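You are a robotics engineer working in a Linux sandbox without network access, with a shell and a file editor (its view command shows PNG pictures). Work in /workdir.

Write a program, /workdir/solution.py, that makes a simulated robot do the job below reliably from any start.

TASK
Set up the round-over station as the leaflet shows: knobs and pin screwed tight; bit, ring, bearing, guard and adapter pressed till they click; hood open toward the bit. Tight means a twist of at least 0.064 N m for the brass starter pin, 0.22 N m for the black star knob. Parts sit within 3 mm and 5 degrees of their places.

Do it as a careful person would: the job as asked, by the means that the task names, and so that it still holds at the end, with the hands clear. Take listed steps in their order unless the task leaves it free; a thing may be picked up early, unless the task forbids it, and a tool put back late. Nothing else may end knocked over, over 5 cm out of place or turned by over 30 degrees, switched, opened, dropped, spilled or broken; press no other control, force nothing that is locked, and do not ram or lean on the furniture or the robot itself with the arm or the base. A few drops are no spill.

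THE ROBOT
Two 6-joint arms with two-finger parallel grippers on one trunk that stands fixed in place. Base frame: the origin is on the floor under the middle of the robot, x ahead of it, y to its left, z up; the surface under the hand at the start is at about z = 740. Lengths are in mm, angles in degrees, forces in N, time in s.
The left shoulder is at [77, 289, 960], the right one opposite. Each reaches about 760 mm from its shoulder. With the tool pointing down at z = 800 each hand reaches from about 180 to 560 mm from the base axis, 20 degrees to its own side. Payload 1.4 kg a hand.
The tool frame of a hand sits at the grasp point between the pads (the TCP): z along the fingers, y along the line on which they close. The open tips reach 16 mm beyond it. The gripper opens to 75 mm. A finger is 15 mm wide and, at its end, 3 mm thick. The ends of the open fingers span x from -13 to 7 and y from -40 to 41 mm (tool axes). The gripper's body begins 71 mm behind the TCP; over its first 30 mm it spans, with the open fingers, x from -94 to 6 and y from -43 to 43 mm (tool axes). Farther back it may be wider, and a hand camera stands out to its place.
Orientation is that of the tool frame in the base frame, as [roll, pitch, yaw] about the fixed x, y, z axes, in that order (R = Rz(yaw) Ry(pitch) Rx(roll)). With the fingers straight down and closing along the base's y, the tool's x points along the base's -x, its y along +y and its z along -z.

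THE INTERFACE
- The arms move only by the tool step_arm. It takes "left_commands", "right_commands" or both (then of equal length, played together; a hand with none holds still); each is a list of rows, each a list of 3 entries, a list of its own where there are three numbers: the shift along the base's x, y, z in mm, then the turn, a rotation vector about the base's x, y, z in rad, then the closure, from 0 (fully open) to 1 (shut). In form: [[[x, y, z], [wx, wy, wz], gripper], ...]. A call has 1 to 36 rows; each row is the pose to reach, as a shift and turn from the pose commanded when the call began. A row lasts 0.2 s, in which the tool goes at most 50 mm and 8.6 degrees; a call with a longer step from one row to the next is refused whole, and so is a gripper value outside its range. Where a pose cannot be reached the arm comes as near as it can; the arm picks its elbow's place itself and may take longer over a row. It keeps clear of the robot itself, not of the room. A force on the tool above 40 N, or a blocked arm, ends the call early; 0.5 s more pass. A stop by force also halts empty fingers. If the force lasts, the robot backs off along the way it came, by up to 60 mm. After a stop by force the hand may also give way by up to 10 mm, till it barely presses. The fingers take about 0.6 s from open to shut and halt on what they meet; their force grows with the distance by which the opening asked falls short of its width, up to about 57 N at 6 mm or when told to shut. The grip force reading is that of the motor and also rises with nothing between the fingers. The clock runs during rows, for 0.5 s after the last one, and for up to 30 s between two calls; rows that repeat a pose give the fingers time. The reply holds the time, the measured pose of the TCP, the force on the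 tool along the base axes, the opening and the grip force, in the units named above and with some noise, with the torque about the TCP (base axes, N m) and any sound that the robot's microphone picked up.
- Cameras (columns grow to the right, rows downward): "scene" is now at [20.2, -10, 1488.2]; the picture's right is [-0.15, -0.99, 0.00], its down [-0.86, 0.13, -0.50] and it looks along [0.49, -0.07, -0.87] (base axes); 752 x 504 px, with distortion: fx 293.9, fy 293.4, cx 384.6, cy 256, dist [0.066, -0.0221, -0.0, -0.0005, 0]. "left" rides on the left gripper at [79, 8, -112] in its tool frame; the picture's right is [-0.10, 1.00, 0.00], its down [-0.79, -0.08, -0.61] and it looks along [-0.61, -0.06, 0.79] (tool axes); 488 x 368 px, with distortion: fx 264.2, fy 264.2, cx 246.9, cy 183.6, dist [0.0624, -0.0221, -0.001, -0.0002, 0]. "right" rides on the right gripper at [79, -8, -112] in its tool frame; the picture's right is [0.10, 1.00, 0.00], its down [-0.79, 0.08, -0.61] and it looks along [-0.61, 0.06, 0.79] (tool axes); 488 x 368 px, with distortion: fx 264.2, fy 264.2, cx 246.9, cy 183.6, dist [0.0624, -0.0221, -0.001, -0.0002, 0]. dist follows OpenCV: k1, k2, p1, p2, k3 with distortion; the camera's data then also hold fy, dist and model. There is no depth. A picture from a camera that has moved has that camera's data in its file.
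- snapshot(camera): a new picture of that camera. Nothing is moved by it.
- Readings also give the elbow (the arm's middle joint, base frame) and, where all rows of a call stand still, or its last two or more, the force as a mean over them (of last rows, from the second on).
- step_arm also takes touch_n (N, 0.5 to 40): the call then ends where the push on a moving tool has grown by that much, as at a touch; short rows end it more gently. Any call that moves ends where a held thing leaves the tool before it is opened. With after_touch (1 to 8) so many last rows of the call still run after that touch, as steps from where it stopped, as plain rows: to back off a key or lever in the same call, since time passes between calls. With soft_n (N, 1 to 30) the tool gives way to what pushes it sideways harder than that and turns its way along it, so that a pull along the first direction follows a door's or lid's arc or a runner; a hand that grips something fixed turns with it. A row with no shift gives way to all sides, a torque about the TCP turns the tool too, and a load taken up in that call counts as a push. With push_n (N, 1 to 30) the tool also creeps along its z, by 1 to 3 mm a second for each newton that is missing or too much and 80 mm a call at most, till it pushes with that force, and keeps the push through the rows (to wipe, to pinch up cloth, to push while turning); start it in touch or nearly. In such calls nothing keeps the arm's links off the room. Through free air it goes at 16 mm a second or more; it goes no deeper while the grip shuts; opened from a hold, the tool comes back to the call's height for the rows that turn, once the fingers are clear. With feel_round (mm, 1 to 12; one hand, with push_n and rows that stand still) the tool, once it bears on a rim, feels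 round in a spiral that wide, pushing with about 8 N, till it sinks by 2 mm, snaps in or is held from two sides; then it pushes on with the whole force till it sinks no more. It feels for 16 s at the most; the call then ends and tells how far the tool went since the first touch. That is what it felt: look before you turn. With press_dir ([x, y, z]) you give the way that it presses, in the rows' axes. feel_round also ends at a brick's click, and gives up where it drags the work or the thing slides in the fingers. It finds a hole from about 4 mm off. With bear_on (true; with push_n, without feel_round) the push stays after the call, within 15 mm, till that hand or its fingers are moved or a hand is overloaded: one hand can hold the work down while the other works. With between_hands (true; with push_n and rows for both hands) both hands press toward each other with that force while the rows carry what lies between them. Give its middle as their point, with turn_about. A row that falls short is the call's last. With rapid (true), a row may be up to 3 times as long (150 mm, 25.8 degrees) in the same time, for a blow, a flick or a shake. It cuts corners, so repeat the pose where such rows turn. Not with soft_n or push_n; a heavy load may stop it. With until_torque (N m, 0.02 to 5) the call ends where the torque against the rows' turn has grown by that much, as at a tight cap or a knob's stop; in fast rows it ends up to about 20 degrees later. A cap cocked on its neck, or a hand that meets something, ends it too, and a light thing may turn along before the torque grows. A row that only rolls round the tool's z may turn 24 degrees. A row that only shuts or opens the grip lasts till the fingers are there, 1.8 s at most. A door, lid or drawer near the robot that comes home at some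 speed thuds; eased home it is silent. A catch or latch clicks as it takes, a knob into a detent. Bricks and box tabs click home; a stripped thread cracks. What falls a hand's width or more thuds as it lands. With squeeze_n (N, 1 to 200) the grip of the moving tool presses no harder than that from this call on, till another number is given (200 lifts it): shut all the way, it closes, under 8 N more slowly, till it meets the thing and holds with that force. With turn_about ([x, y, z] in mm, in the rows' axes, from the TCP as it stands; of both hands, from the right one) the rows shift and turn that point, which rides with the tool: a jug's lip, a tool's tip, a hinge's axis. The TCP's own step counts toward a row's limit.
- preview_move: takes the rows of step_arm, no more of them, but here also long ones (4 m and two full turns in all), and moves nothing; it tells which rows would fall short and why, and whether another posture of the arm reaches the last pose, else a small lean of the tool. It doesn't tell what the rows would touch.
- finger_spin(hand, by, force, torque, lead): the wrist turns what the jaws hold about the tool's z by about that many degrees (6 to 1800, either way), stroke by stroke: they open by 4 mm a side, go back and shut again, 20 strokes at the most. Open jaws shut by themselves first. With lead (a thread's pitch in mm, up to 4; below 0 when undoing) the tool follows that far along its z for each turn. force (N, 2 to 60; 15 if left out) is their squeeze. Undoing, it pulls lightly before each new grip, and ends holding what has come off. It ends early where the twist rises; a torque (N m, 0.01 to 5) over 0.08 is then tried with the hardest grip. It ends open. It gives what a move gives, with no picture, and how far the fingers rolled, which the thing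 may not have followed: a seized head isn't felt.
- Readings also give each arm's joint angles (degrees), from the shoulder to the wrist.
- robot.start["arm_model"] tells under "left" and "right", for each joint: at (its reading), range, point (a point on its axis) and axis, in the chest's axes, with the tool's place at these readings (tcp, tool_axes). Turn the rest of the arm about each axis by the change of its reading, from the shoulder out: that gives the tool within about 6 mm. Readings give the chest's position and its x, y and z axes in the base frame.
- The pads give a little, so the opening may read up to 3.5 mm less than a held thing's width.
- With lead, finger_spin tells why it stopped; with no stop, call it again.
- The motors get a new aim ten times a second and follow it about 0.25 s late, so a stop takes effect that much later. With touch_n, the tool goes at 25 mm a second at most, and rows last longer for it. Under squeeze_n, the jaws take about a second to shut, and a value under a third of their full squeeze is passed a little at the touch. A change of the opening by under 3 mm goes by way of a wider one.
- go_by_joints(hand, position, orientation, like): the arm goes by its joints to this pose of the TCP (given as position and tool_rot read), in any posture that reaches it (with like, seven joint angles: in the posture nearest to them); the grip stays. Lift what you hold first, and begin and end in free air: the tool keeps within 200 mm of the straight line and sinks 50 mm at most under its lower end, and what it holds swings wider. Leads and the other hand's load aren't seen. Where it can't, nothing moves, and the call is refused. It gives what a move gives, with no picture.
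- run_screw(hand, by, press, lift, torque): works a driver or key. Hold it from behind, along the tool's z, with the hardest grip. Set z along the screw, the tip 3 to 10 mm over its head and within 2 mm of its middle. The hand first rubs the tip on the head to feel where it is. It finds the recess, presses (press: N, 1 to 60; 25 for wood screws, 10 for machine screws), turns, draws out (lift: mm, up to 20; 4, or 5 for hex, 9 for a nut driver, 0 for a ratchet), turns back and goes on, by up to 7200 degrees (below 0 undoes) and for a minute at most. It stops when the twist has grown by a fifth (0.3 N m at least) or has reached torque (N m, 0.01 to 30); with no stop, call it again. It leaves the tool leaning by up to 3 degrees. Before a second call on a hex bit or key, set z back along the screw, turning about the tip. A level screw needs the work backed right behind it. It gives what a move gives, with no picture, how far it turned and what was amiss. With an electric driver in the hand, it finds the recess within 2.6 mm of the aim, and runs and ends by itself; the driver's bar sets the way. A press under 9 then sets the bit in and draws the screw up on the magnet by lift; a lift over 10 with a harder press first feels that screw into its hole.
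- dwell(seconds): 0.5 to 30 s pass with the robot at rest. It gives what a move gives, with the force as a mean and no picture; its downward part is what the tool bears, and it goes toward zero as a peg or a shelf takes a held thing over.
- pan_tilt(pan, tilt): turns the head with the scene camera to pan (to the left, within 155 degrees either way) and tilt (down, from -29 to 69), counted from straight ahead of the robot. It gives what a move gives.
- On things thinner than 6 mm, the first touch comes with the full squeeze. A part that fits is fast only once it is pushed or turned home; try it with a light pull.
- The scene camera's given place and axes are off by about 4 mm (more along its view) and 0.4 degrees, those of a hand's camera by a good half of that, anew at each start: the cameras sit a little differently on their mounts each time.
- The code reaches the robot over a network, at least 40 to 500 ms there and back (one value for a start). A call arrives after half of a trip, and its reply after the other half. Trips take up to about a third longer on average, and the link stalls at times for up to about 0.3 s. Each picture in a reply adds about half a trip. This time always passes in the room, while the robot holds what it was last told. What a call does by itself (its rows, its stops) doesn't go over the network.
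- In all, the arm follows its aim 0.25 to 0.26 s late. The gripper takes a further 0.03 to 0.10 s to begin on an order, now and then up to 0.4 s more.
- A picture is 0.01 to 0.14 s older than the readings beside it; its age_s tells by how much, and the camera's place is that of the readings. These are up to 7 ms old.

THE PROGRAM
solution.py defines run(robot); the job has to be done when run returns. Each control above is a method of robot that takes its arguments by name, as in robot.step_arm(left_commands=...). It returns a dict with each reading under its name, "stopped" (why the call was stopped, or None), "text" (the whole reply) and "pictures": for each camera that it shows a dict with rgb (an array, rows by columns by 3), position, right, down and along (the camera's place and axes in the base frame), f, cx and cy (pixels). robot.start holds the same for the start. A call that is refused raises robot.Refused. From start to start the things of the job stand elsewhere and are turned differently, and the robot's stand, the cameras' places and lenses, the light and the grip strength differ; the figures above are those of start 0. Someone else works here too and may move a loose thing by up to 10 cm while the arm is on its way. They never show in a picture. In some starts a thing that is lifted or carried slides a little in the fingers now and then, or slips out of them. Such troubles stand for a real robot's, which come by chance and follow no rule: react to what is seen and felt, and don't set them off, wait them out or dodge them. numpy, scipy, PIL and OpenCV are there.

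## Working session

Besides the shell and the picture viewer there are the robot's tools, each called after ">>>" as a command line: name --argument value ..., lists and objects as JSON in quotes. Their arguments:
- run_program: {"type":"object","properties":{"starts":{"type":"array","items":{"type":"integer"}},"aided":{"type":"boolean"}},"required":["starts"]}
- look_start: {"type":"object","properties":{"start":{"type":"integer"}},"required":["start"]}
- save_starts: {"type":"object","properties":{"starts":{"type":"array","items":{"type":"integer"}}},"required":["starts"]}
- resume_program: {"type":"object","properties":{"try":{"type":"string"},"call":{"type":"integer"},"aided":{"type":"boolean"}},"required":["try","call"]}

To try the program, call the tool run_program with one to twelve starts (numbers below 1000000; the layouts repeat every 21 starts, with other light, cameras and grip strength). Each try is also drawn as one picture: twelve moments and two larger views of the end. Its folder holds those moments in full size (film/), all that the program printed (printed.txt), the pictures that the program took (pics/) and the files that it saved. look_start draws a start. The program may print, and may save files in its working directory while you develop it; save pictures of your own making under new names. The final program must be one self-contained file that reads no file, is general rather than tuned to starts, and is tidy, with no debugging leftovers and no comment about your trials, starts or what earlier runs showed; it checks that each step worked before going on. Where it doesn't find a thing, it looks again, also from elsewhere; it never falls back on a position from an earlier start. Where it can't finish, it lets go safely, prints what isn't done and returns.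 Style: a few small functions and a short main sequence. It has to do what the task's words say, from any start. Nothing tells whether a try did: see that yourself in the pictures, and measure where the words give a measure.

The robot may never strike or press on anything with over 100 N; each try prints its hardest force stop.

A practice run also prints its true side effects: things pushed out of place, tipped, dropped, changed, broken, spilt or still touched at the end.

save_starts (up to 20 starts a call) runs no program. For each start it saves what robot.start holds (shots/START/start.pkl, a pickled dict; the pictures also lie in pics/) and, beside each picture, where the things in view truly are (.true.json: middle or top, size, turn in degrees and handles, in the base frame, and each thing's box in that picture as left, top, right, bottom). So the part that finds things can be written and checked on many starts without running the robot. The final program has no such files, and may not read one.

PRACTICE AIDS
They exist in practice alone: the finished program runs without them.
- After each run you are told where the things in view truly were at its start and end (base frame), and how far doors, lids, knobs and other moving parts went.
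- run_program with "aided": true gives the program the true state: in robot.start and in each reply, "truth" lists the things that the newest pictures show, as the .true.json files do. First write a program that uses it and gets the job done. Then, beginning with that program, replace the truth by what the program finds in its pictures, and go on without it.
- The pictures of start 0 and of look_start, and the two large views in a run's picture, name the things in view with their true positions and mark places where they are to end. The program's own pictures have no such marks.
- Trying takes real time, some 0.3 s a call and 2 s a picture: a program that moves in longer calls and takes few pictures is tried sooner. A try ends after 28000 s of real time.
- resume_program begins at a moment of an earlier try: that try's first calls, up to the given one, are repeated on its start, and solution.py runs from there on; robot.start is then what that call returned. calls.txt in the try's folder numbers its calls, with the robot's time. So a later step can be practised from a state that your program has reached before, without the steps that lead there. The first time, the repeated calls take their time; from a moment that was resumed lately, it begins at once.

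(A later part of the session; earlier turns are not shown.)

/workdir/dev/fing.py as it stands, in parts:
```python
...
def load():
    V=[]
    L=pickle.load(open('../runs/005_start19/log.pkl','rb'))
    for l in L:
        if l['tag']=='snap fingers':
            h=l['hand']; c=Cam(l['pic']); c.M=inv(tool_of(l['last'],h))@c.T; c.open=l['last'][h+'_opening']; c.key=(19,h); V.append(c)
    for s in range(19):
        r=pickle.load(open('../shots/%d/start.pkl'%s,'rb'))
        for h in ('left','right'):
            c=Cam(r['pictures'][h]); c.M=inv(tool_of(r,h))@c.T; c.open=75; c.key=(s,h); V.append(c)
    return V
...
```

```bash
cd /workdir; cat src/s4_motion.py src/s5_plan.py
```

```text
# ---------------------------------------------------------------- looking and moving

def tool(x, y, z, yaw=0.0, pitch=0.0):
    """A tool pose; with pitch, the wrist leans back toward the hand's camera."""
    return at(x, y, z, yaw) @ pose(turn=(0, -pitch, 0)) @ DOWN


def raised(T, height):
    return at(z=height) @ T


def between(A, B, share):
    return moved(A, step_between(A, B) * share)


@lru_cache
def hand_points(opening):
    """Points on the outside of the gripper, its camera and the wrist, in the tool frame."""
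    points = []
    for side in (-1, 1):
        for solid in FINGERS[side]:
            for share in np.linspace(0, 1, 4, endpoint=False):
                front, back, inner, rear = solid.corners[:4] * (1 - share) + solid.corners[4:] * share
                points += [p + (0, side * opening / 2, 0) for p in (back, inner, *np.linspace(front, rear, 4))]
    half = max(45, opening / 2 + 28)
    points += product(np.linspace(-94, 10, 5), np.linspace(-half, half, 5), (-71, -101))
    points += product((55, 80, 105), (-30, 0, 30), (-88, -112, -140))
    points += [(x - 44, y, z) for x, y in disc(36)[::10] for z in (-130, -170, -210)]
    return np.array(points)


def thing_points(name):
    return np.vstack([solid.edges[::2, :3] for solid in SHAPES[kind_of(name)]])


def within_reach(hand, T):
    """That pose, or the nearest one toward the arm's foot that the arm reaches."""
    inward = unit(np.array([60, 300 * side_of(hand), T[2, 3]]) - T[:3, 3])
    poses = np.array([at(*inward * back) @ T for back in range(0, 160, 8)])
    return poses[np.minimum(joint_room(joints_for(hand, poses)), 0).argmax()]


def strain(hand, poses, obstacles, opening, lifts=(0, 45)):
    """How awkward tool poses are, with the lifts over them: infinite if out of reach or in collision."""
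    q = np.array([joints_for(hand, raised(poses, lift)) for lift in lifts])
    room, gap = joint_room(q).min(0) / DEG, np.full(len(poses), -1.0)
    fine = (room > 0) & (abs(q[..., 5]).max(0) < 113 * DEG)
    gap[fine] = gaps_at(obstacles, poses[fine], hand_points(opening))
    cost = 6 / (np.maximum(gap, -.5) + 1.5) + 12 / (abs(room) + 2) + .3 * abs(q[0, :, 4] - np.pi / 2)
    return np.where(gap > -.5, cost, np.inf)


class Cell:
    """The robot, with what it knows of the room."""

    def __init__(self, robot):
        self.robot, self.world, self.sounds = robot, World(), ""
        self.take(robot.start)
        self.aim, self.closure = dict(self.world.read), dict.fromkeys(HANDS, 0.0)
        for hand in HANDS:
            mount = inv(self.world.read[hand]) @ camera_pose(robot.start["pictures"][hand])
            self.world.put(hand + " camera", hand, mount, doubt(1.3, 2.6, .2, .2))

    def take(self, reply):
        self.reply, self.sounds = reply, self.sounds + (reply.get("heard") or "")
        for hand in HANDS:
            turn = Rotation.from_euler("xyz", reply[hand + "_tool_rot"], degrees=True).as_rotvec()
            joints = np.delete(reply[hand + "_joint angles"], 2) * DEG
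            self.world.note_arm(hand, pose(reply[hand + "_position"], turn), joints)
            self.world.opening[hand] = reply[hand + "_opening"]

    def held(self, hand):
        return [name for name in self.world.things if self.world.parent[name] == hand]

    def force(self, hand):
        return np.array(self.reply.get(hand + "_mean force", self.reply[hand + "_wrist_force"]))

    def last_sound(self):
        """A catch snaps as it takes, and pops as it comes undone."""
        return max(("", "snap", "pop"), key=lambda sound: self.sounds.rfind(sound) if sound else -.5)

    def snapshot(self, camera):
        data = self.robot.snapshot(camera=camera)["pictures"][camera]
        if camera == "scene":
            self.world.put("scene camera", None, camera_pose(data), doubt(3, 6, .4, .4))
        self.picture = Picture(data, camera)
        return self.picture

    def look(self, hand, *wanted):
        """Fit the plate, these things and what the hand holds to a new picture; returns how well each shows."""
        picture, world, shares = self.snapshot(hand), self.world, {}
        held = self.held(hand)
        if not held and world.opening[hand] > 30:
            fit(world, picture, [hand])
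        apart = [name for first in (*held, *wanted) for name in world.family(first)]
        for first in dict.fromkeys(("plate", *map(world.root, wanted), *held, *wanted)):
            names = [name for name in world.family(first) if first in apart or name not in apart]
            loose_arm = [partial(world.loosen, hand + " slack", 3 * SLACK)]
            changes = loose_arm if first == "plate" else second_thoughts(world, first)
            shares.update(best_fit(world, picture, names, .72 if first in held else .62, changes))
        return shares

    def send(self, hand, poses, hold=1, **options):
        """Run the hand through these commanded poses. Returns why it stopped early, if it did."""
        poses = list(poses) + [poses[-1]] * hold
        for first in range(0, len(poses), 36):
            part = poses[first:first + 36]
            steps = [step_between(self.aim[hand], T) for T in part]
            rows = [[step[:3].tolist(), step[3:].tolist(), self.closure[hand]] for step in steps]
            self.take(self.robot.step_arm(**{hand + "_commands": rows}, **options))
            stop = self.reply["stopped"] or ("out of reach" if "out of reach" in self.reply["text"] else None)
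            self.aim[hand] = self.world.read[hand] if stop or "push_n" in options else part[-1]
            for name in self.held(hand):
                if self.world.opening[hand] < 4 or "left the tool" in (stop or ""):
                    self.world.attach(name, None, NUDGED)
                    raise Trouble(f"the {name} slipped out of the fingers")
            if stop:
                return stop
        return None

    def shift(self, hand, step, pace=6, hold=1, **options):
        """Move by a step from the commanded pose, at so many mm a row."""
        step = np.pad(np.array(step, float), (0, 6 - len(step)))
        n = int(max(norm(step[:3]) / pace, norm(step[3:]) / (.4 * DEG * pace))) + 1
        return self.send(hand, [moved(self.aim[hand], step * (i + 1) / n) for i in range(n)], hold, **options)

    def jaws(self, hand, opening, **options):
        self.closure[hand] = float(np.clip(1 - opening / 75, 0, 1))
        return self.send(hand, [self.aim[hand]], 2, **options)

    def reading_for(self, hand, T):
        """What the hand's pose reads when it truly is at T."""
        q = joints_for(hand, within_reach(hand, T))
        return moved(T, -self.world.arm_error(hand, error_basis(hand, q)))

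    def route(self, hand, goal, height):
        """Commanded poses: up to that height, across by the joints, and down to the goal."""
        ends = [self.aim[hand], self.reading_for(hand, goal)]
        tops = [within_reach(hand, raised(T, max(0, height - T[2, 3]))) for T in ends]
        a, b = (joints_for(hand, T) for T in tops)
        across = []
        for share in np.linspace(0, 1, int(abs(b - a).max() / (2 * DEG)) + 2):
            T = chain(hand, a + (b - a) * share)[0]
            across.append(raised(T, max(0, between(*tops, share)[2, 3] - T[2, 3])))
        return np.array([between(ends[0], tops[0], share) for share in np.linspace(0, 1, 8)] + across
                        + [between(tops[1], ends[1], share) for share in np.linspace(0, 1, 8)])

    def travel(self, hand, goal, pace=26):
        """Go to a pose through free air, as low as the things on the way allow."""
        world, held = self.world, self.held(hand)
        if norm(step_between(self.aim[hand], world.read[hand]) * [1, 1, 1, 100, 100, 100]) > 6:
            self.aim[hand] = world.read[hand]
        points = np.vstack([hand_points(round(max(world.opening[hand], 75 * (1 - self.closure[hand]))))[::2]]
                           + [carry(inv(world.pose(hand)) @ world.pose(name), thing_points(name)) for name in held])
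        obstacles, error = world.scene([hand, *held]), world.pose(hand) @ inv(world.read[hand])
        for height in np.arange(min(goal[2, 3], self.aim[hand][2, 3]), 1030, 14):
            path = self.route(hand, goal, height)
            gaps = gaps_at(obstacles, error @ path, points)
            ends = [np.maximum(0, norm(path[:, :2, 3] - T[:2, 3], axis=1) - 10) / 3 for T in (path[0], path[-1])]
            if (gaps > np.minimum(16, np.minimum(gaps[0] + ends[0], gaps[-1] + ends[1]) - 3)).all():
                break
        lengths = [max(norm(step[:3]), norm(step[3:]) / DEG * 4.5) for step in map(step_between, path, path[1:])]
        along = np.r_[0, np.cumsum(lengths)] + np.arange(len(path)) * 1e-6
        time = np.linspace(0, 1, int(1.4 * along[-1] / pace) + 3)[1:]
        marks = np.interp(along[-1] * (time - .4 * np.sin(2 * np.pi * time) / (2 * np.pi)), along, range(len(path)))
        stop = self.send(hand, [between(path[int(m)], path[min(int(m) + 1, len(path) - 1)], m % 1) for m in marks], 4)
        if stop:
            raise Trouble(f"the {hand} hand stopped on its way: {stop}")

    def park(self, hand):
        aside = tool(250, 440 * side_of(hand), 1000)
        if norm(self.miss(hand, aside)[:3]) > 30:
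            self.travel(hand, aside)

    def miss(self, name, goal):
        return step_between(self.world.pose(name), goal)

    def nudge(self, hand, name, step, pace=4, **options):
        """Move the hand so that its tool, or the part in it, makes a step."""
        now, grip = self.world.pose(name), self.world.pose(hand)
        return self.shift(hand, step_between(grip, moved(now, step) @ inv(now) @ grip), pace, 2, **options)
# ---------------------------------------------------------------- the leaflet's steps, and how to grip for them

# A part rests on a base. It meets its guide `entry` higher, coming from `aside` along x,
# and ends `short` of its rest until it is screwed or pressed home.
Place = namedtuple("Place", "base rest entry aside short", defaults=(0, 0, 0))
SEATS = {
    "bit": Place("plate", at(0, 0, -33.8), 22.4, short=3),
    "ring": Place("plate", at(0, 0, -6.4), 6.4, short=4),
    "bearing": Place("bit", at(0, 0, 40.3), 9.1, short=3),
    "pin": Place("plate", at(-50, -65), 9, short=6),
    "fence": Place("plate", at(68), 15.5),
    "left knob": Place("plate", at(68, 100, 5.7), 9.8, short=6),
    "right knob": Place("plate", at(68, -100, 5.7), 9.8, short=6),
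    "hood": Place("fence", at(-11.9), 5.7, aside=5),
    "adapter": Place("hood", at(0, 0, 35.1), 19, short=3),
    "right featherboard": Place("fence", at(-49.4, -92, 49.9), 9, aside=-4),
    "left featherboard": Place("fence", at(-49.4, 92, 49.9), 9, aside=-4),
    "guard": Place("fence", at(-49.4, 0, 49.9), 9, short=3),
}
PRESSED = ("bit", "bearing", "adapter", "guard")  # in the grip; the ring is pressed with the fingertips
THREADS = {"pin": (.16, 1.0), "knob": (.4, 1.5)}  # the twist to reach (N m), and degrees a row for the last stroke


class Grip:
    """Where the fingers take a part, in its frame: their width, how low their tips go, how far they overlap it."""

    def __init__(self, width, low, pad, yaws=(0,), x=0, ys=(0,)):
        self.width, self.low, self.pad, self.yaws, self.x, self.ys = width, low, pad, yaws, x, ys
        self.wide, self.loose = round(min(75, width + 16)), round(width + 8)

    def tool_on_part(self, yaw, pitch, y, pad):
        T = tool(self.x, y, self.low, yaw, pitch) @ at(-.5 + .36 * pad, 0, -16 + .93 * pad)
        lowest = carry(T, np.array([(6.5, 0, 16), (-5, 0, 16), (-13, 0, 8)]))[:, 2].min()
        return raised(T, max(self.low - lowest, .9 * pad))


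ALL_ROUND, ALONG, ACROSS = degrees(-180, 168, 12), degrees(0, 180, 180), degrees(90, 270, 180)
GRIPS = {
    "bit": [Grip(32.4, 27.5, 4)],
    "ring": [Grip(55.4, 2.5, 2)],
    "bearing": [Grip(19, .5, 4)],
    "pin": [Grip(13.6, 13, 8)],
    "knob": [Grip(34, 39, 9)],
    "adapter": [Grip(34.4, 28, 9)],
    "hood": [Grip(31.6, 38, 8, degrees(-180, 165, 15))],
    "fence": [Grip(18, 29, 11, ACROSS, -49.4, (0, -15, 15, -30, 30))],
    "featherboard": [Grip(22.2, 13, 8, ALONG), Grip(16.2, 13, 8, ACROSS)],
    "guard": [Grip(50, 4, 7, ALONG), Grip(17.1, 6, 6, ACROSS)],
}
Move = namedtuple("Move", "name hand grip hold start place end final")


@lru_cache
def holds_of(kind, grip):
    """The tool poses on a part in which the hand keeps off the rest of it, and how insecure each is."""
    options = list(product(grip.yaws, degrees(-130, 130, 5), grip.ys, {grip.pad, min(grip.pad, 4)}))
    holds = np.array([grip.tool_on_part(*option) for option in options])
    costs = np.array([abs(y) / 30 + (grip.pad - pad) for _, _, y, pad in options])
    free = gaps_at([(at(), SHAPES[kind])], holds, hand_points(grip.loose)) > 0
    return holds[free], costs[free]


def spins_of(kind, T):
    """The turns about its own axis that are worth trying for a part at a pose."""
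    if kind not in ROUND:
        return np.zeros(1)
    return ALL_ROUND if abs(T[2, 2]) > .85 else np.arctan2(T[2, 1], T[2, 0]) + ALONG


def rate(world, name, T, liked, seat=False):
    """For each hand, grip and hold: the cost of having the part at a pose, and the best turn for it there."""
    kind, obstacles, costs = kind_of(name), world.scene([*world.family(name), *HANDS]), []
    spins = spins_of(kind, T)
    for hand, grip in product(HANDS, GRIPS[kind]):
        holds, insecure = holds_of(kind, grip)
        tools = np.array([T @ at(yaw=spin) for spin in spins]) @ holds[:, None]
        pitch = np.arcsin(np.clip(-tools[..., 2, 0], -1, 1)) / DEG
        cost = insecure[:, None] / 2 + abs(pitch - liked) / 24 + np.maximum(abs(pitch) - 45, 0) / 3
        fine = (tools[..., 2, 2] < -.45) & (abs(tools[..., 2, 1]) < .45)
        if tilt_of(T) > 80 * DEG:
            fine[fine] = gaps_at([(T, SHAPES[kind])], raised(tools[fine], 20), hand_points(grip.loose)) > 0
        cost[~fine] = np.inf
        if fine.any():
            cost[fine] += strain(hand, tools[fine], obstacles, grip.loose if seat else grip.wide)
        costs.append(cost)
    costs = np.vstack(costs)
    short_strokes = 25 / np.maximum(np.isfinite(costs).sum(1) - 3, .1) * (seat and kind in THREADS)
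    return costs.min(1) + short_strokes, spins[costs.argmin(1)]


def has_room(world, name, place, margin):
    points = carry(world.pose(place.base) @ place.rest, thing_points(name))
    return clearance(world.scene(["table", *world.family(name), *HANDS]), points).min() > margin


def homes(world, name):
    """The free places on the holder and the station that are made for such a part."""
    places = [Place("holder", rest, 14) for other, rest in ON_HOLDER.items() if kind_of(other) == kind_of(name)]
    places += [seat for other, seat in SEATS.items() if kind_of(other) == kind_of(name)]
    twins = [other for other in SEATS if other != name and kind_of(other) == kind_of(name)]
    gap = lambda place, twin: norm(world.pose(twin)[:2, 3] - (world.pose(place.base) @ place.rest)[:2, 3])
    return [place for place in places if all(gap(place, twin) > 30 for twin in twins)]


def table_spots(world, name):
    """Free spots on the table in front of the robot, the nearest to its middle first."""
    spots = sorted(product((270, 310), range(-300, 301, 25)), key=lambda spot: abs(spot[1]))
    others = world.scene(["table", *world.family(name), *HANDS])
    return [spot for spot in spots if clearance(others, carry(at(*spot, TABLE + 15), circle(0, 0, 30, 0)[:, :3])).min() > 20]


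def stopovers(world, name):
    """Places where a part can be set down to be gripped anew."""
    kind, T = kind_of(name), world.pose(name)
    if name == "fence":
        x, y = T[:2, 3]
        places = [Place("table", at(a, b, 0, yaw_of(T) - turn))
                  for a, b, turn in product(np.arange(330, x + 20, 30), (y + 10, y + 40, y + 70), degrees(0, 30, 15))]
        return [place for place in places if has_room(world, name, place, 12)]
    places = [place for place in homes(world, name) if place is not SEATS[name] or kind in THREADS]
    spots = table_spots(world, name)
    for spot, stance in product(spots[:1] + sorted(spots, key=lambda spot: norm(spot - T[:2, 3]))[:1], stances(kind)):
        yaws = degrees(0, 0 if kind in ROUND and abs(stance[2, 2]) > .99 else 330, 30)
        places += [Place("table", at(*spot, 0, yaw) @ stance) for yaw in yaws]
    return places


def next_move(world, name, liked):
    """The move into the part's seat or, if no grip serves for that, to the best stopover on the way.

    The tool's pitch is kept near the liked one.
    """
    kind, parent, places = kind_of(name), world.parent[name] or "table", [SEATS[name]]
    rated = lambda place, seat: rate(world, name, raised(world.pose(place.base) @ place.rest, place.short), liked, seat)
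    start = Place(parent, inv(world.pose(parent)) @ world.pose(name), 14)
    (takes, take_spins), ratings = rated(start, False), [rated(places[0], True)]
    if (takes + ratings[0][0]).min() > 15:
        places += stopovers(world, name)
        ratings += [rated(place, False) for place in places[1:]]
    sets, set_spins = map(np.array, zip(*ratings))
    onward = np.r_[0, np.full(len(places) - 1, np.inf)]
    risks = [8 + place.entry / 4 + 10 * (tilt_of(place.rest) > DEG) for place in places[1:]]
    for _ in range(2):
        onward[1:] = (sets[1:] + (sets + onward[:, None]).min(0)).min(1) + risks
    total = takes + sets + onward[:, None]
    if np.isinf(total.min()):
        raise Trouble(f"no grip brings the {name} to its place")
    p, h = np.unravel_index(total.argmin(), total.shape)
    hand, grip, hold = [(hand, grip, T) for hand, grip in product(HANDS, GRIPS[kind]) for T in holds_of(kind, grip)[0]][h]
    end = places[p].rest @ at(yaw=set_spins[p, h] - take_spins[h])
    return Move(name, hand, grip, at(yaw=take_spins[h]) @ hold, start, places[p], end, p == 0)
```

```bash
cd /workdir; cat src/s6_job.py
```

```text
# ---------------------------------------------------------------- finding things

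def upright(first, last, gap, lift=0):
    return [at(z=lift, yaw=yaw) for yaw in degrees(first, last, gap)]


WHERE = {
    "plate": ((330, 600, -250, 150), upright(-20, 20, 5, 39.8)),
    "leaflet": ((560, 850, -400, 150), upright(-21, 21, 3)),
    "other leaflet": ((560, 850, 150, 800), upright(-21, 21, 3)),
    "holder": ((280, 680, 0, 480), upright(-45, 45, 5)),
    "fence": ((280, 700, -580, -150), upright(50, 130, 4)),
    "adapter": ((200, 720, -520, 100), [at()]),
    "hood": ((180, 680, -520, 100), upright(-180, 165, 15)),
}


def overview(cell, names):
    """Find things on the table with the head's camera, turning it for those that are missed."""
    for hand in HANDS:
        cell.park(hand)
    for pan, tilt in ((0, 60), (-15, 54), (15, 54)):
        cell.take(cell.robot.pan_tilt(pan=pan, tilt=tilt))
        picture = cell.snapshot("scene")
        names = [name for name in names
                 if not search(cell.world, picture, name, (*WHERE[name][0], TABLE + 1), WHERE[name][1])]
        if not any("leaflet" not in name for name in names):
            return
    if "plate" in names or "holder" in names:
        raise Trouble("not found: " + ", ".join(names))


def survey(cell):
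    for name, (area, _) in WHERE.items():
        cell.world.put(name, None, at(np.mean(area[:2]), np.mean(area[2:]), NOWHERE), STANDING)
    for name, rest in ON_HOLDER.items():
        cell.world.put(name, "holder", rest, SEATED)
    overview(cell, WHERE)


def viewpoint(world, name, spot, eyes):
    """The easiest hand and tool pose with a free view of a spot, from another side than these eyes."""
    obstacles, views = world.scene([name, *HANDS]), []
    spot = surface(world, name, [spot])[0][0] + (0, 0, 15)
    angles = np.array(list(product(degrees(-90, 90, 30), degrees(-20, 40, 15))))
    poses = np.array([tool(*spot, *pair) @ at(40, 0, -130) for pair in angles])
    for hand in HANDS:
        for T, cost in zip(poses, strain(hand, poses, obstacles, 75, (0,)) + abs(angles) @ (.3, .8)):
            eye = (T @ world.rest[hand + " camera"])[:3, 3]
            hidden = cast(obstacles, eye, unit(spot - eye)[None])[0][0] < norm(spot - eye)
            views.append((cost + 3 * hidden + 5 * any(norm(eye - other) < 80 for other in eyes), hand, T))
    return min(views, key=lambda view: view[0])


def resting_poses(kind):
    gap = min(20, 600 / norm(corners_of(kind) - centre_of(kind), axis=1).max())
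    return [at(yaw=yaw) @ stance for stance in stances(kind)
            for yaw in degrees(0, 0 if kind in ROUND and abs(stance[2, 2]) > .99 else 359, gap)]


def guesses_for(world, name, last):
    """Poses that a part may have: about as it was last seen, or in a place that is made for it."""
    middle = at(*carry(last, centre_of(name)))
    turned = [middle @ at(yaw=yaw) @ inv(middle) @ last for yaw in degrees(0, 270, 90)]
    return turned + [raised(world.pose(place.base) @ place.rest, place.short) for place in homes(world, name)]


def examine(cell, name, spot, last):
    """Search round a spot with the hands' cameras, until two views from different sides agree."""
    world, eyes, kind = cell.world, [], kind_of(name)
    marks = np.array([(0, 0, 0), (0, 0, 30), (30 * (kind not in ROUND), 0, 0)])
    for reach in (110, 25, 25, 25):
        cost, hand, T = viewpoint(world, name, spot, eyes)
        if np.isinf(cost):
            return False
        cell.park(other_than(hand))
        cell.closure[hand] = 0
        cell.travel(hand, T)
        cell.look(hand)
        area = (spot[0] - reach, spot[0] + reach, spot[1] - reach, spot[1] + reach, np.inf)
        if not search(world, cell.picture, name, area, resting_poses(kind), guesses_for(world, name, last)):
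            return False
        if eyes and norm(carry(world.pose(name), marks) - carry(last, marks), axis=1).max() < 7:
            return True
        last, spot = world.pose(name), carry(world.pose(name), centre_of(name))[:2]
        eyes.append(world.pose(hand + " camera")[:3, 3])
    return False


def locate(cell, name):
    """Find a part anew: where it was last, then farther and farther off."""
    world = cell.world
    if world.parent[name] == "holder":
        overview(cell, ["holder"])
    last = world.pose(name)
    grid = sorted(product((270, 430, 590), range(-510, 520, 170)), key=lambda spot: norm(spot - last[:2, 3]))
    for spot in (carry(last, centre_of(name))[:2], *grid):
        if examine(cell, name, spot, last):
            return
        world.put(name, None, at(*last[:2, 3], NOWHERE), STANDING)
    raise Trouble(f"the {name} is nowhere to be seen")


def sight(cell, hand, name):
    if not cell.look(hand, name)[name] >= SEEN:
        raise Trouble(f"the {name} is not where it should be")


# ---------------------------------------------------------------- taking and placing

def lower(cell, hand, name, goal, stop, entry=-9, most=6):
    """Steer the tool or its part down to `stop` over a goal, until a push or a click. Returns the height reached.

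    It waits over the guide's entry till it is in line, and goes straight on from there.
    """
    waits = 0
    for _ in range(40):
        miss = cell.miss(name, goal())
        height, aside = -miss[2], norm(miss[:2])
        if abs(height - stop) < (.8 if stop < 5 else 2) or cell.force(hand)[2] > most or cell.last_sound() == "snap":
            break
        stride = min(height - stop, max(3, .7 * (height - max(entry + 2, -2))))
        if entry + 1 < height < entry + 6 and aside > .8 and waits < 5:
            stride, waits = height - entry - 3, waits + 1
        elif entry + 6 < height and aside > 4.5 and waits < 2:
            stride, waits = min(stride, 0), waits + 1
        step = miss * (.9 if aside > 3 else .6) * (height > entry + 1)
        cell.nudge(hand, name, np.r_[step[:2], -stride, step[3:]], max(1.6, stride / 3))
    return -cell.miss(name, goal())[2]


def end_of(world, move):
    return world.pose(move.place.base) @ move.end


def is_in(world, move):
    """Whether the part has entered its guide."""
    off, place = inv(end_of(world, move)) @ world.pose(move.name), move.place
    step = step_between(end_of(world, move), world.pose(move.name))
    turned = tilt_of(off) if kind_of(move.name) in ROUND else norm(step[3:])
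    return abs(step[2]) < max(place.short + 1.3, place.entry - 2.5) and norm(step[:2]) < 2.5 and turned < 8 * DEG


def grasp(cell, move):
    world, name, hand = cell.world, move.name, move.hand
    goal = lambda: world.pose(name) @ move.hold
    cell.park(other_than(hand))
    cell.closure[hand], cell.sounds = 1 - move.grip.wide / 75, ""
    cell.travel(hand, raised(goal(), 48))
    sight(cell, hand, name)
    lower(cell, hand, hand, goal, 22)
    sight(cell, hand, name)
    if lower(cell, hand, hand, goal, 0) > 3:
        raise Trouble(f"the fingers met something beside the {name}")
    cell.jaws(hand, 0)
    if not -6 < world.opening[hand] - move.grip.width < 4:
        raise Trouble(f"the fingers missed the {name}")
    world.attach(name, hand, doubt(1.2, 1, 2, 4))


def lift(cell, move):
    world, name, hand = cell.world, move.name, move.hand
    in_hand = lambda: carry(inv(world.pose(hand)) @ world.pose(name), centre_of(name))
    before = in_hand()
    if cell.shift(hand, (0, 0, 40), 5, 2, touch_n=25):
        raise Trouble(f"the {name} does not come free")
    sight(cell, hand, name)
    if norm(in_hand() - before) > 8:
        raise Trouble(f"the {name} slid in the fingers")


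def next_aim(misses):
    """Where a guide most likely is, given the offsets at which the part landed on its rim."""
    grid = np.array(list(product(np.linspace(-3, 3, 25), repeat=2)))
    near = lambda offset, width: np.exp(-.5 * np.square((grid - offset) / width).sum(1))
    return grid[np.prod([near(0, 1)] + [1 - .7 * near(miss, .6) for miss in misses], 0).argmax()]


def hover(cell, move, goal):
    """Carry the part to where it hangs free over a goal."""
    world, name, hand = cell.world, move.name, move.hand
    poses = np.array([raised(goal, move.place.entry + height) for height in range(30, 75, 6)])
    T = poses[np.minimum(gaps_at(world.scene([hand, name]), poses, thing_points(name)), 12).argmax()]
    cell.travel(hand, T @ inv(world.pose(name)) @ world.pose(hand), 20)
    sight(cell, hand, name)


def insert(cell, move):
    """Set the part into its guide; where it lands on the rim, lift it and aim anew."""
    world, name, hand, place, misses = cell.world, move.name, move.hand, move.place, []
    beside = lambda: world.pose(place.base) @ at(place.aside) @ move.end
    goal = lambda: at(*next_aim(misses)) @ end_of(world, move)
    stop = place.short if move.final and name in PRESSED else -4
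    hover(cell, move, beside())
    for attempt in range(16):
        lower(cell, hand, name, beside, place.entry + 9)
        sight(cell, hand, name)
        over = cell.aim[hand]
        lower(cell, hand, name, goal, stop, place.entry, min(5 + attempt / 2, 8))
        sight(cell, hand, name)
        if is_in(world, move) or cell.last_sound() == "snap":
            return
        misses.append(-cell.miss(name, end_of(world, move))[:2])
        cell.shift(hand, step_between(cell.aim[hand], raised(over, 2)), 3, 2)
    raise Trouble(f"the {name} does not go in")


def press(cell, hand):
    """Push straight down, harder each time, until the click."""
    for force in (8, 12, 15):
        if cell.last_sound() != "snap":
            cell.send(hand, [cell.aim[hand]], 9, push_n=force, press_dir=[0, 0, -1])


def let_go(cell, move):
    world, name, hand = cell.world, move.name, move.hand
    if cell.force(hand)[2] > 5 and name not in PRESSED:
        cell.shift(hand, (0, 0, cell.force(hand)[2] / 2), 3, 2)
    off = inv(end_of(world, move)) @ world.pose(name)
    world.put(name, move.place.base, move.end @ at(yaw=yaw_of(off)), doubt(1, 1, 1.5, 2))
    cell.jaws(hand, world.opening[hand] + 10)


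def press_ring(cell, move):
    """Push it flush with the fingertips."""
    cell.shift(move.hand, (0, 0, 14), 5, 2)
    cell.jaws(move.hand, 43)
    goal = lambda: raised(end_of(cell.world, move), 6.4 - move.grip.low) @ move.hold
    lower(cell, move.hand, move.hand, goal, 4)
    press(cell, move.hand)


def leave(cell, move):
    """Lift the hand off a part and check that it sits in its place."""
    world, name, place = cell.world, move.name, move.place
    cell.shift(move.hand, (0, 0, 40), 6, 2)
    sight(cell, move.hand, name)
    if move.final:
        off = inv(end_of(world, move)) @ world.pose(name)
        if norm(off[:3, 3]) > 2.5 or tilt_of(off) > 4 * DEG or cell.last_sound() == "pop":
            raise Trouble(f"the {name} does not sit fast in its place")
        world.put(name, place.base, move.end @ at(yaw=yaw_of(off) * (kind_of(name) in ROUND)), SEATED)


def put_down(cell, move):
    """Lower a part, however it lies in the fingers, onto a free spot of the table."""
    world, name, hand = cell.world, move.name, move.hand
    T = world.pose(move.start.base) @ move.start.rest
    T = raised(T, TABLE - carry(T, corners_of(name))[:, 2].min())
    ends = np.array([at(*spot - T[:2, 3]) @ T for spot in (T[:2, 3], *table_spots(world, name))])
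    crowded = [99 * (not has_room(world, name, Place(None, end), 12)) for end in ends]
    end = ends[(strain(hand, ends @ move.hold, world.scene([name, *HANDS]), move.grip.wide) + crowded).argmin()]
    cell.travel(hand, raised(end @ move.hold, 50))
    lower(cell, hand, hand, lambda: end @ move.hold, -10, 40)


def withdraw(cell, move):
    """Get the hand empty and clear after a trouble; a part goes back to where it came from."""
    world, hand = cell.world, move.hand
    back = move._replace(place=move.start, end=move.start.rest, final=False)
    for way_out in (insert, put_down):
        if cell.held(hand) and not is_in(world, move) and not is_in(world, back):
            with suppress(Trouble):
                way_out(cell, back)
    for name in cell.held(hand):
        lower(cell, hand, hand, partial(np.copy, world.pose(hand)), -12, 99)
        world.attach(name, None, NUDGED)
    cell.jaws(hand, max(world.opening[hand] + 10, move.grip.wide))
    cell.shift(hand, (0, 0, 40), 6, 2)


# ---------------------------------------------------------------- screwing

def stroke_range(hand, tool_at, now, obstacles, opening):
    """The lowest and highest angle, about the present one, at which the hand may hold a screw."""
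    ends = []
    for way in (-1, 1):
        angles = now + way * degrees(0, 120, 4)
        costs = strain(hand, np.array([tool_at(a, 3) for a in angles[1:]]), obstacles, opening, (-3, 12))
        ends.append(angles[max(0, np.isinf([*costs, np.inf]).argmax() - 2)])
    middle = np.clip(np.mean(ends), now - 60 * DEG, now + 60 * DEG)
    return max(ends[0], middle - 65 * DEG), min(ends[1], middle + 65 * DEG)


def screw(cell, move):
    """Turn a part down its thread in quick strokes; once the twist rises, a slow one makes it tight."""
    world, name, hand = cell.world, move.name, move.hand
    axis, hold = world.pose(move.place.base) @ move.place.rest, inv(world.pose(name)) @ world.pose(hand)
    tool_at = lambda angle, height: axis @ at(z=height, yaw=angle) @ hold
    angle_now = lambda near: near + yaw_of(at(yaw=-near) @ inv(axis) @ world.pose(hand) @ inv(hold))

    def swing(first, last, height, pace=7, **options):
        angles = np.linspace(first, last, int(abs(last - first) / (pace * DEG)) + 2)[1:]
        return cell.send(hand, [cell.reading_for(hand, tool_at(a, height)) for a in angles], 2, **options) or ""

    angle, height, snug = angle_now(0), np.clip(-cell.miss(name, axis)[2], 0, move.place.short), False
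    low, high = stroke_range(hand, tool_at, angle, world.scene([name, *HANDS]), move.grip.loose)
    for _ in range(int(9 * 2 * np.pi / max(high - low, .4))):
        twist, pace = THREADS[kind_of(name)] if snug else (.07, 7)
        stopped = "torque" in swing(angle, low, height - 2.5, pace, until_torque=twist)
        if stopped and snug:
            return
        reached, snug = angle_now(low), stopped
        height = max(0, height - (angle - reached) / (2 * np.pi))
        world.attach(name, move.place.base, SEATED)
        cell.jaws(hand, move.grip.loose + 2)
        swing(reached, high, height)
        cell.jaws(hand, 0)
        world.attach(name, hand, doubt(1, 1, 1, 3))
        angle = high
    raise Trouble(f"the {name} does not get tight")


# ---------------------------------------------------------------- the job

def carry_out(cell, move):
    world, name = cell.world, move.name
    grasp(cell, move)
    if not is_in(world, move):
        lift(cell, move)
        insert(cell, move)
    if move.final and kind_of(name) in THREADS:
        screw(cell, move)
    elif move.final and name in PRESSED:
        press(cell, move.hand)
    elif name != "ring" and -cell.miss(name, end_of(world, move))[2] > .8:
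        lower(cell, move.hand, name, partial(end_of, world, move), -3, 99, 12)
    let_go(cell, move)
    if move.final and name == "ring":
        press_ring(cell, move)
    leave(cell, move)


def mount(cell, name):
    """Bring a part into its seat. After a trouble: free the hand, find the part anew, and grip it another way."""
    pitches, unsure = [8, 25, -5] * 3, name == "hood" or cell.world.pose(name)[2, 3] < 0
    for _ in range(len(pitches)):
        move = None
        try:
            if unsure:
                locate(cell, name)
            move, unsure = next_move(cell.world, name, pitches[0]), False
            carry_out(cell, move)
            if move.final:
                return
        except (Trouble, cell.robot.Refused) as trouble:
            print(f"Trouble: {trouble}.")
            pitches, unsure = pitches[1:], True
            if move:
                withdraw(cell, move)
    raise Trouble(f"the {name} could not be mounted")


def run(robot):
    cell, to_do = Cell(robot), list(SEATS)
    try:
        survey(cell)
        while to_do:
            mount(cell, to_do[0])
            to_do.pop(0)
        print("The station is set up.")
    except (Trouble, robot.Refused) as trouble:
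        print(f"Stopped: {trouble}. Not done: {', '.join(to_do)}.")
    for hand in HANDS:
        with suppress(Trouble):
            cell.park(hand)
```

```bash
cd /workdir; cat src/s2_kin.py; for f in dev/debug.py dev/build.py dev/tr.py dev/ov.py dev/lib.py dev/ed.py; do echo "#### $f"; cat $f; done; ls; ls dev
```

```text
# ---------------------------------------------------------------- the arms' joints

JOINT_ZERO = np.array([0, 0, 90, 90, 90, 0]) * DEG
JOINT_RANGE = np.array([(-140, 165), (-80, 112), (24, 170), (-85, 85), (6, 174), (-119, 119)]) * DEG
DOWN = np.diag([-1.0, 1, -1, 1])


def side_of(hand):
    return 1 if hand == "left" else -1


def other_than(hand):
    return HANDS[hand == "left"]


def chain(hand, q):
    """The tool's pose, and each joint's place and axis, at these joint angles."""
    s = side_of(hand)
    places = np.array([(60, 0, 919), (80, 0, 960), (80, 0, 1224), (325, 0, 1284), (325, 0, 1210), (325, 0, 1175.)])
    places[:, 1] = 300 * s
    axes = np.array([(0, 0, -s), (0, 1, 0), (0, 1, 0), (0, 1, 0), (s, 0, 0), (0, 0, s)], float)
    turns = Rotation.from_rotvec(axes * (q - JOINT_ZERO)[:, None]).as_matrix()
    T, links = np.eye(4), []
    for place, turn in zip(places, turns):
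        T[:3, 3] += T[:3, :3] @ (place - turn @ place)
        T[:3, :3] = T[:3, :3] @ turn
        link = T.copy()
        link[:3, 3] = carry(T, place)
        links.append(link)
    T[:3, 3] = carry(T, np.array([281, 300 * s, 1043.7]))
    links = np.array(links)
    return T @ DOWN, links, np.einsum("nij,nj->ni", links[:, :3, :3], axes)


def joint_jacobian(T, links, axes):
    return np.vstack([np.cross(axes, T[:3, 3] - links[:, :3, 3]).T, axes.T])


def joints_for(hand, T):
    """The joint angles of tool poses with the elbow up; out of reach, they leave their range."""
    s, R = side_of(hand), (T @ DOWN)[..., :3, :3]
    x, y, z = (T[..., :3, 3] + R @ (44, 0, 166.3) - (60, 300 * s, 960)).T
    swing = np.arctan2(y, x)
    wrist = Rotation.from_rotvec(swing[..., None] * (0, 0, -1)) * Rotation.from_matrix(R)
    slope, lean, roll = wrist.as_euler("YXZ").T
    u, v = np.hypot(x, y) + 74 * np.sin(slope) - 20, z + 74 * np.cos(slope)
    upper, fore, kink = 264, np.hypot(245, 60), np.arctan2(245, 60)
    bend = np.arccos(np.clip((u * u + v * v - upper ** 2 - fore ** 2) / (2 * upper * fore), -1, 1))
    shoulder = np.arctan2(u, v) - np.arctan2(fore * np.sin(bend), upper + fore * np.cos(bend))
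    q = np.array([-s * swing, shoulder, bend - kink, slope - shoulder - bend + kink, s * lean, s * roll])
    return JOINT_ZERO + q.T


def joint_room(q):
    return np.minimum(q - JOINT_RANGE[:, 0], JOINT_RANGE[:, 1] - q).min(-1)


def error_basis(hand, q):
    """How a misplaced link, or a joint that sags under the arm's weight, moves the tool."""
    T, links, axes = chain(hand, q)
    columns = [adjoint(at(*-T[:3, 3]) @ link) for link in (at(*links[0, :3, 3]), *links)]
    masses = np.array([0, 1.5, 1.0, .4, .4, .9])
    centres = (links[:, :3, 3] + np.vstack([links[1:, :3, 3], T[:3, 3]])) / 2
    loads = [axes[j] @ np.cross(masses[j:] @ (centres[j:] - links[j, :3, 3]), (0, 0, -.01)) for j in range(1, 5)]
    return np.hstack(columns + [joint_jacobian(T, links, axes)[:, 1:5] * loads])


ARM_DOUBT = np.r_[np.tile([1.5] * 3 + [.6 * DEG] * 3, 7), np.array([.1, .1, .4, .4]) * DEG]


#### dev/debug.py


# ======== development harness
import pickle, time, zlib, base64, traceback, sys
np.set_printoptions(precision=1, suppress=True, linewidth=200)
LOG = []; NCALL = [0]; OUT = open('trace.txt', 'w'); TRIALS = []
def ps(T): return '(%.1f %.1f %.1f y%.1f t%.1f)' % (*T[:3, 3], yaw_of(T) / DEG, tilt_of(T) / DEG)
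def ms(m): return '[%.1f %.1f %.1f|%.1f %.1f %.1f]' % (*m[:3], *m[3:] / DEG)
def fs(f): return '[%.0f %.0f %.0f]' % tuple(f)
def say(*a): _print('#%d' % NCALL[0], *a, file=OUT, flush=True)
_print = print
def print(*a, **k): _print(*a, **k); say('PRINT', *a)
class Recorder:
    def __init__(s, robot): s.robot = robot; s.start = robot.start; s.Refused = robot.Refused
    def __getattr__(s, name):
        def call(**kw):
            r = getattr(s.robot, name)(**kw); NCALL[0] += 1
            keep = dict(r); keep['pictures'] = {c: dict(p, rgb=cv2.imencode('.jpg', p['rgb'], [1, 97, cv2.IMWRITE_JPEG_SAMPLING_FACTOR, 0x111111])[1]) for c, p in (r.get('pictures') or {}).items()}
            LOG.append(dict(n=NCALL[0], call=name, kw=kw, reply=keep))
            odd = [l for l in r['text'].split('\n') if l.split(':')[0] not in r and 'joints allow' not in l] if name != 'snapshot' else []
            odd += [k + ' ' + str(r[k])[:70] for k in ('heard', 'stopped') if r.get(k)]
            if odd: say('    !', ' / '.join(odd)[:260])
            return r
        return call
def truth_of(word):
    return ' '.join('<%d %d %d y%d t%d>' % (*t['centre'], (t['yaw'] + 270) % 360 - 180, t['tilt']) for t in (LOG[-1]['reply'].get('truth') or []) if word in t['name'].split()[-1])
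def world_now(w):
    s = w.saved(); s['P'] = s['P'].astype(np.float32); return s
def _after(owner, name, then, first=None):
    f = getattr(owner, name) if owner else globals()[name]
    def g(*a, **k):
        if first: first(*a, **k)
        r = f(*a, **k); then(r, *a, **k); return r
    setattr(owner, name, g) if owner else globals().__setitem__(name, g)
def _looked(shares, cell, hand, *wanted):
    w = cell.world; LOG[-1].update(world=world_now(w), shares=shares)
    say('  look', 'plate %.2f' % shares.get('plate', np.nan), *['%s %.2f %s %s' % (n, shares.get(n, np.nan), ps(w.pose(n)), truth_of(kind_of(n))) for n in wanted])
_after(Cell, 'look', _looked)
def _snapped(pic, cell, camera): LOG[-1].update(before=world_now(cell.world)); LOG[-1]['world'] = LOG[-1]['before']
_after(Cell, 'snapshot', _snapped)
def _nudged(r, cell, hand, name, *a, **k):
    goal = sys._getframe(2).f_locals.get('goal'); say('    v', ms(-cell.miss(name, goal())) if goal else '', fs(cell.force(hand)))
_after(Cell, 'nudge', _nudged)
def _jaws(r, cell, hand, opening, **k):
    if sys._getframe(2).f_code.co_name != 'screw' or opening == 0: say('  jaws', '%.1f' % cell.world.opening[hand], fs(cell.force(hand)))
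_after(Cell, 'jaws', _jaws)
def _sent(r, cell, hand, *a, **k):
    if 'until_torque' in k or 'push_n' in k: say('    swing' if 'until_torque' in k else '  push', k.get('until_torque') or k.get('push_n'), ps(cell.world.pose(hand) @ DOWN), fs(cell.force(hand)), '<%.2f %.2f %.2f>' % tuple(cell.reply[hand + '_wrist_torque']))
_after(Cell, 'send', _sent)
_after(None, 'evidence', lambda r, world, picture, shades, name: TRIALS.append((r[0] * (2 - 1 / (r[1] + .001)) * r[2], r[1], r[2], world.pose(name))))
def _searched(r, world, picture, name, *a, **k):
    LOG[-1].update(world=world_now(world)); best = []
    for t in sorted(TRIALS, key=lambda t: -t[0]):
        if all(norm(step_between(t[3], b[3]) * [1, 1, 1, 20, 20, 20]) > 10 for b in best): best.append(t)
    TRIALS.clear(); say('search', name, r, ps(world.pose(name)), truth_of(kind_of(name)), ' '.join('%d/%.2f/%.2f/%d,%d,y%d,t%d' % (a, s, l, *T[:2, 3], yaw_of(T) / DEG, tilt_of(T) / DEG) for a, s, l, T in best[:3]))
_after(None, 'search', _searched)
def _moving(cell, m):
    w = cell.world; say('MOVE', m.name, m.hand, ps(w.pose(m.name) @ m.hold @ DOWN), '>', m.place.base, m.final, ps(end_of(w, m) @ m.hold @ DOWN))
_after(None, 'carry_out', lambda *a: 0, _moving)
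for _n in ('insert', 'press', 'screw', 'let_go', 'leave', 'locate', 'withdraw', 'put_down'):
    _after(None, _n, lambda *a, **k: 0, lambda *a, _n=_n, **k: say(' ', _n))
_mount = mount
def mount(cell, name):
    if STOP == name: raise SystemError('stop')
    say('== checkpoint', name); return _mount(cell, name)
_run = run
def run(robot):
    t = time.process_time()
    try: _run(Recorder(robot)); say('END cpu %.0f' % (time.process_time() - t))
    except Exception: e = traceback.format_exc(); say('FAILED', e.strip().split('\n')[-1] if 'Trouble' in e[-150:] else e[-1200:]); _print(e[-100:])
    finally: pickle.dump(LOG, open('log.pkl', 'wb'))
#### dev/build.py
import sys,glob,os
# build.py final | - | experiment.py   env STOP=name
src=''.join(open(f).read() for f in sorted(glob.glob('/workdir/src/s[0-9]*.py')))
if sys.argv[1]!='final':
    src+='\nSTOP=%r\n'%os.environ.get('STOP')+open('/workdir/dev/debug.py').read()
    if sys.argv[1]!='-': src+='\n'+open(sys.argv[1]).read()
compile(src,'s','exec'); open('/workdir/solution.py','w').write(src.rstrip()+'\n')
#### dev/tr.py
# tr.py run [first last] [-v]: compact trace
import sys,glob,re
a=[x for x in sys.argv[1:] if x!='-v']; full='-v' in sys.argv
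lines=open(sorted(glob.glob('/workdir/runs/%s*'%a[0]))[0]+'/trace.txt').read().split('\n')
def num(x):
    if x.isdigit(): return int(x)
    return int([l for l in lines if 'checkpoint '+x in l or 'MOVE '+x in l][0].split()[0][1:])
lo=num(a[1]) if len(a)>1 else 0; hi=num(a[2]) if len(a)>2 else 1e9; n=0; out=[]
for l in lines:
    m=re.match(r'#(\d+)',l); n=int(m.group(1)) if m else n
    if lo<=n<=hi and 'checkpoint' not in l: out.append(re.sub(r' +',' ',l).replace('-0]','0]').replace('-0 ','0 '))
if not full:
    kind=lambda l:(l.split()+['',''])[1]
    o=[]
    for i,l in enumerate(out):
        nxt=kind(out[i+1]) if i+1<len(out) else ''
        if kind(l)=='v' and nxt=='v': continue
        if kind(l) in('swing','jaws','!') and 'heard' not in l and any(kind(x)=='jaws' for x in out[i+1:i+3]) and any(kind(x)=='swing' for x in out[i+1:i+3]): continue
        o.append(l)
    out=o
print('\n'.join(x[:200] for x in out))
#### dev/ov.py
# ov.py run n1,n2,.. [cols scale crop] : overlays
from lib import *
L=load(sys.argv[1]); N={l['n']:l for l in L}
if len(sys.argv)<3:
    for l in L:
        if 'shares' in l: print(l['n'],l['kw']['camera'][0],' '.join('%s:%.2f'%(''.join(x[:3] for x in k.split()),v) for k,v in l['shares'].items() if v==v))
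    sys.exit()
ns=eval('[%s]'%sys.argv[2]); cols=int(sys.argv[3]) if len(sys.argv)>3 else 3; sc=float(sys.argv[4]) if len(sys.argv)>4 else 1.3; crop=eval(sys.argv[5]) if len(sys.argv)>5 else None
ims=[]
for n in ns:
    l=N[abs(n)]; cam=l['kw']['camera']; pic=picture_of(l)
    if 'world' in l and n>0: w=World(); vars(w).update(l['world']); im=overlay(w,pic,sc,gamma=.8)
    else: im=cv2.resize((255*(pic.rgb/255)**.8).astype(np.uint8),None,fx=sc,fy=sc,interpolation=cv2.INTER_CUBIC)
    if crop: im=im[int(crop[0]*sc):int(crop[1]*sc),int(crop[2]*sc):int(crop[3]*sc)]
    ims.append(im[::-1,::-1].copy() if cam!='scene' else im)
mont(ims,cols,labels=ns)
#### dev/lib.py
import os; os.environ['OMP_NUM_THREADS']='1'; os.environ['OPENBLAS_NUM_THREADS']='1'
import sys,pickle,time,glob,json
sys.path.insert(0,'/workdir/dev')
for f in sorted(glob.glob('/workdir/src/s[0-9]*.py')): exec(compile(open(f).read(),f,'exec'))
from mont import mont
np.set_printoptions(precision=1,suppress=True,linewidth=200)
def tool_of(r,h): return pose(r[h+'_position'],Rotation.from_euler('xyz',r[h+'_tool_rot'],degrees=True).as_rotvec())
def q_of(r,h): return np.radians(np.delete(r[h+'_joint angles'],2))
def overlay(world,pic,scale=2,names=None,gamma=1):
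    im=cv2.resize(pic.rgb,None,fx=scale,fy=scale,interpolation=cv2.INTER_CUBIC).clip(0,255)
    im=(255*(im/255)**gamma).astype(np.uint8)
    e=Edges(world,pic,names or [n for n in world.things if n!='table']+list(HANDS),world.scene(),9000)
    for p,m in zip(e.pixels,e.normals):
        t=m[::-1]*(1,-1)*0.5; a=((p+t+.5)*scale-.5)*16; b=((p-t+.5)*scale-.5)*16
        cv2.line(im,tuple(a.astype(int)),tuple(b.astype(int)),(0,255,0),1,cv2.LINE_AA,4)
    return im
def ps(T): return '(%.1f %.1f %.1f y%.1f t%.1f)'%(*T[:3,3],yaw_of(T)/DEG,tilt_of(T)/DEG)

def load(run): return pickle.load(open(sorted(glob.glob('/workdir/runs/%s*'%run))[0]+'/log.pkl','rb'))
def picture_of(l):
    cam=l['kw']['camera']; d=dict(l['reply']['pictures'][cam])
    if d['rgb'].ndim<3: d['rgb']=cv2.imdecode(d['rgb'],1)
    return Picture(d,cam)
#### dev/ed.py
def sub(path, old, new):
    path='/workdir/src/'+path if not path.startswith('/') else path
    s=open(path).read(); assert s.count(old)==1,(path,old[:70],s.count(old)); open(path,'w').write(s.replace(old,new))
def cut(path, first, last, new):
    """replace from the start of `first` up to (not including) `last` (None: end)"""
    path='/workdir/src/'+path if not path.startswith('/') else path
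    s=open(path).read(); assert s.count(first)==1,(path,first[:70],s.count(first)); a=s.index(first); b=len(s) if last is None else s.index(last,a+1)
    open(path,'w').write(s[:a]+new+s[b:])
dev
pics
runs
shots
solution.py
src
start0
a.py
att.py
ba1.py
ba2.pkl
ba2.py
base.py
build.py
cam.py
col.py
core.py
debug.py
e5.py
e6.py
e6h.py
e7.py
e8.py
ed.py
exp2.py
exp3.py
exp4.py
fing.pkl
fing.py
fing2.py
geo.py
h.py
kin.py
lag.py
lay.py
lay2.py
lib.py
mont.py
moved.py
ov.py
scr.py
show.py
slid.py
src_v1
src_v2
survey.py
t1.py
t2.py
tr.py
```

```bash
cd /workdir; cp -r src dev/src_v3; ls runs | tail -8; cd dev; grep -n -B6 -A6 'pop' ../runs/019_start*/trace.txt | cut -c1-220 | sed 's#../runs/##' | head -80
```

```text
018_start4
018_start5
018_start7
018_start8
019_start0
019_start13
019_start2
019_start3
019_start13/trace.txt-104-#98   look plate 0.82 bearing 0.70 (433.1 -29.3 789.4 y84.4 t0.2) <440 -30 794 y85 t1>
019_start13/trace.txt-105-#98   press
019_start13/trace.txt-106-#99   push 8 (428.4 -29.9 802.1 y12.2 t10.9) [1 -1 7] <-0.02 0.01 0.03>
019_start13/trace.txt-107-#100     ! heard snap
019_start13/trace.txt-108-#100   push 12 (428.0 -29.8 801.2 y12.2 t10.9) [1 -1 12] <0.20 0.19 -0.02>
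019_start13/trace.txt-109-#100   let_go
019_start13/trace.txt:110:#101     ! heard pop
019_start13/trace.txt-111-#101   jaws 27.3 [-0 0 0]
019_start13/trace.txt-112-#101   leave
019_start13/trace.txt-113-#103   look plate 0.88 bearing 0.86 (432.8 -29.3 787.0 y84.4 t0.5) <440 -30 792 y85 t0>
019_start13/trace.txt-114-#103 PRINT Trouble: the bearing does not sit fast in its place.
019_start13/trace.txt-115-#103   withdraw
019_start13/trace.txt-116-#104   jaws 37.3 [2 -2 -0]
```

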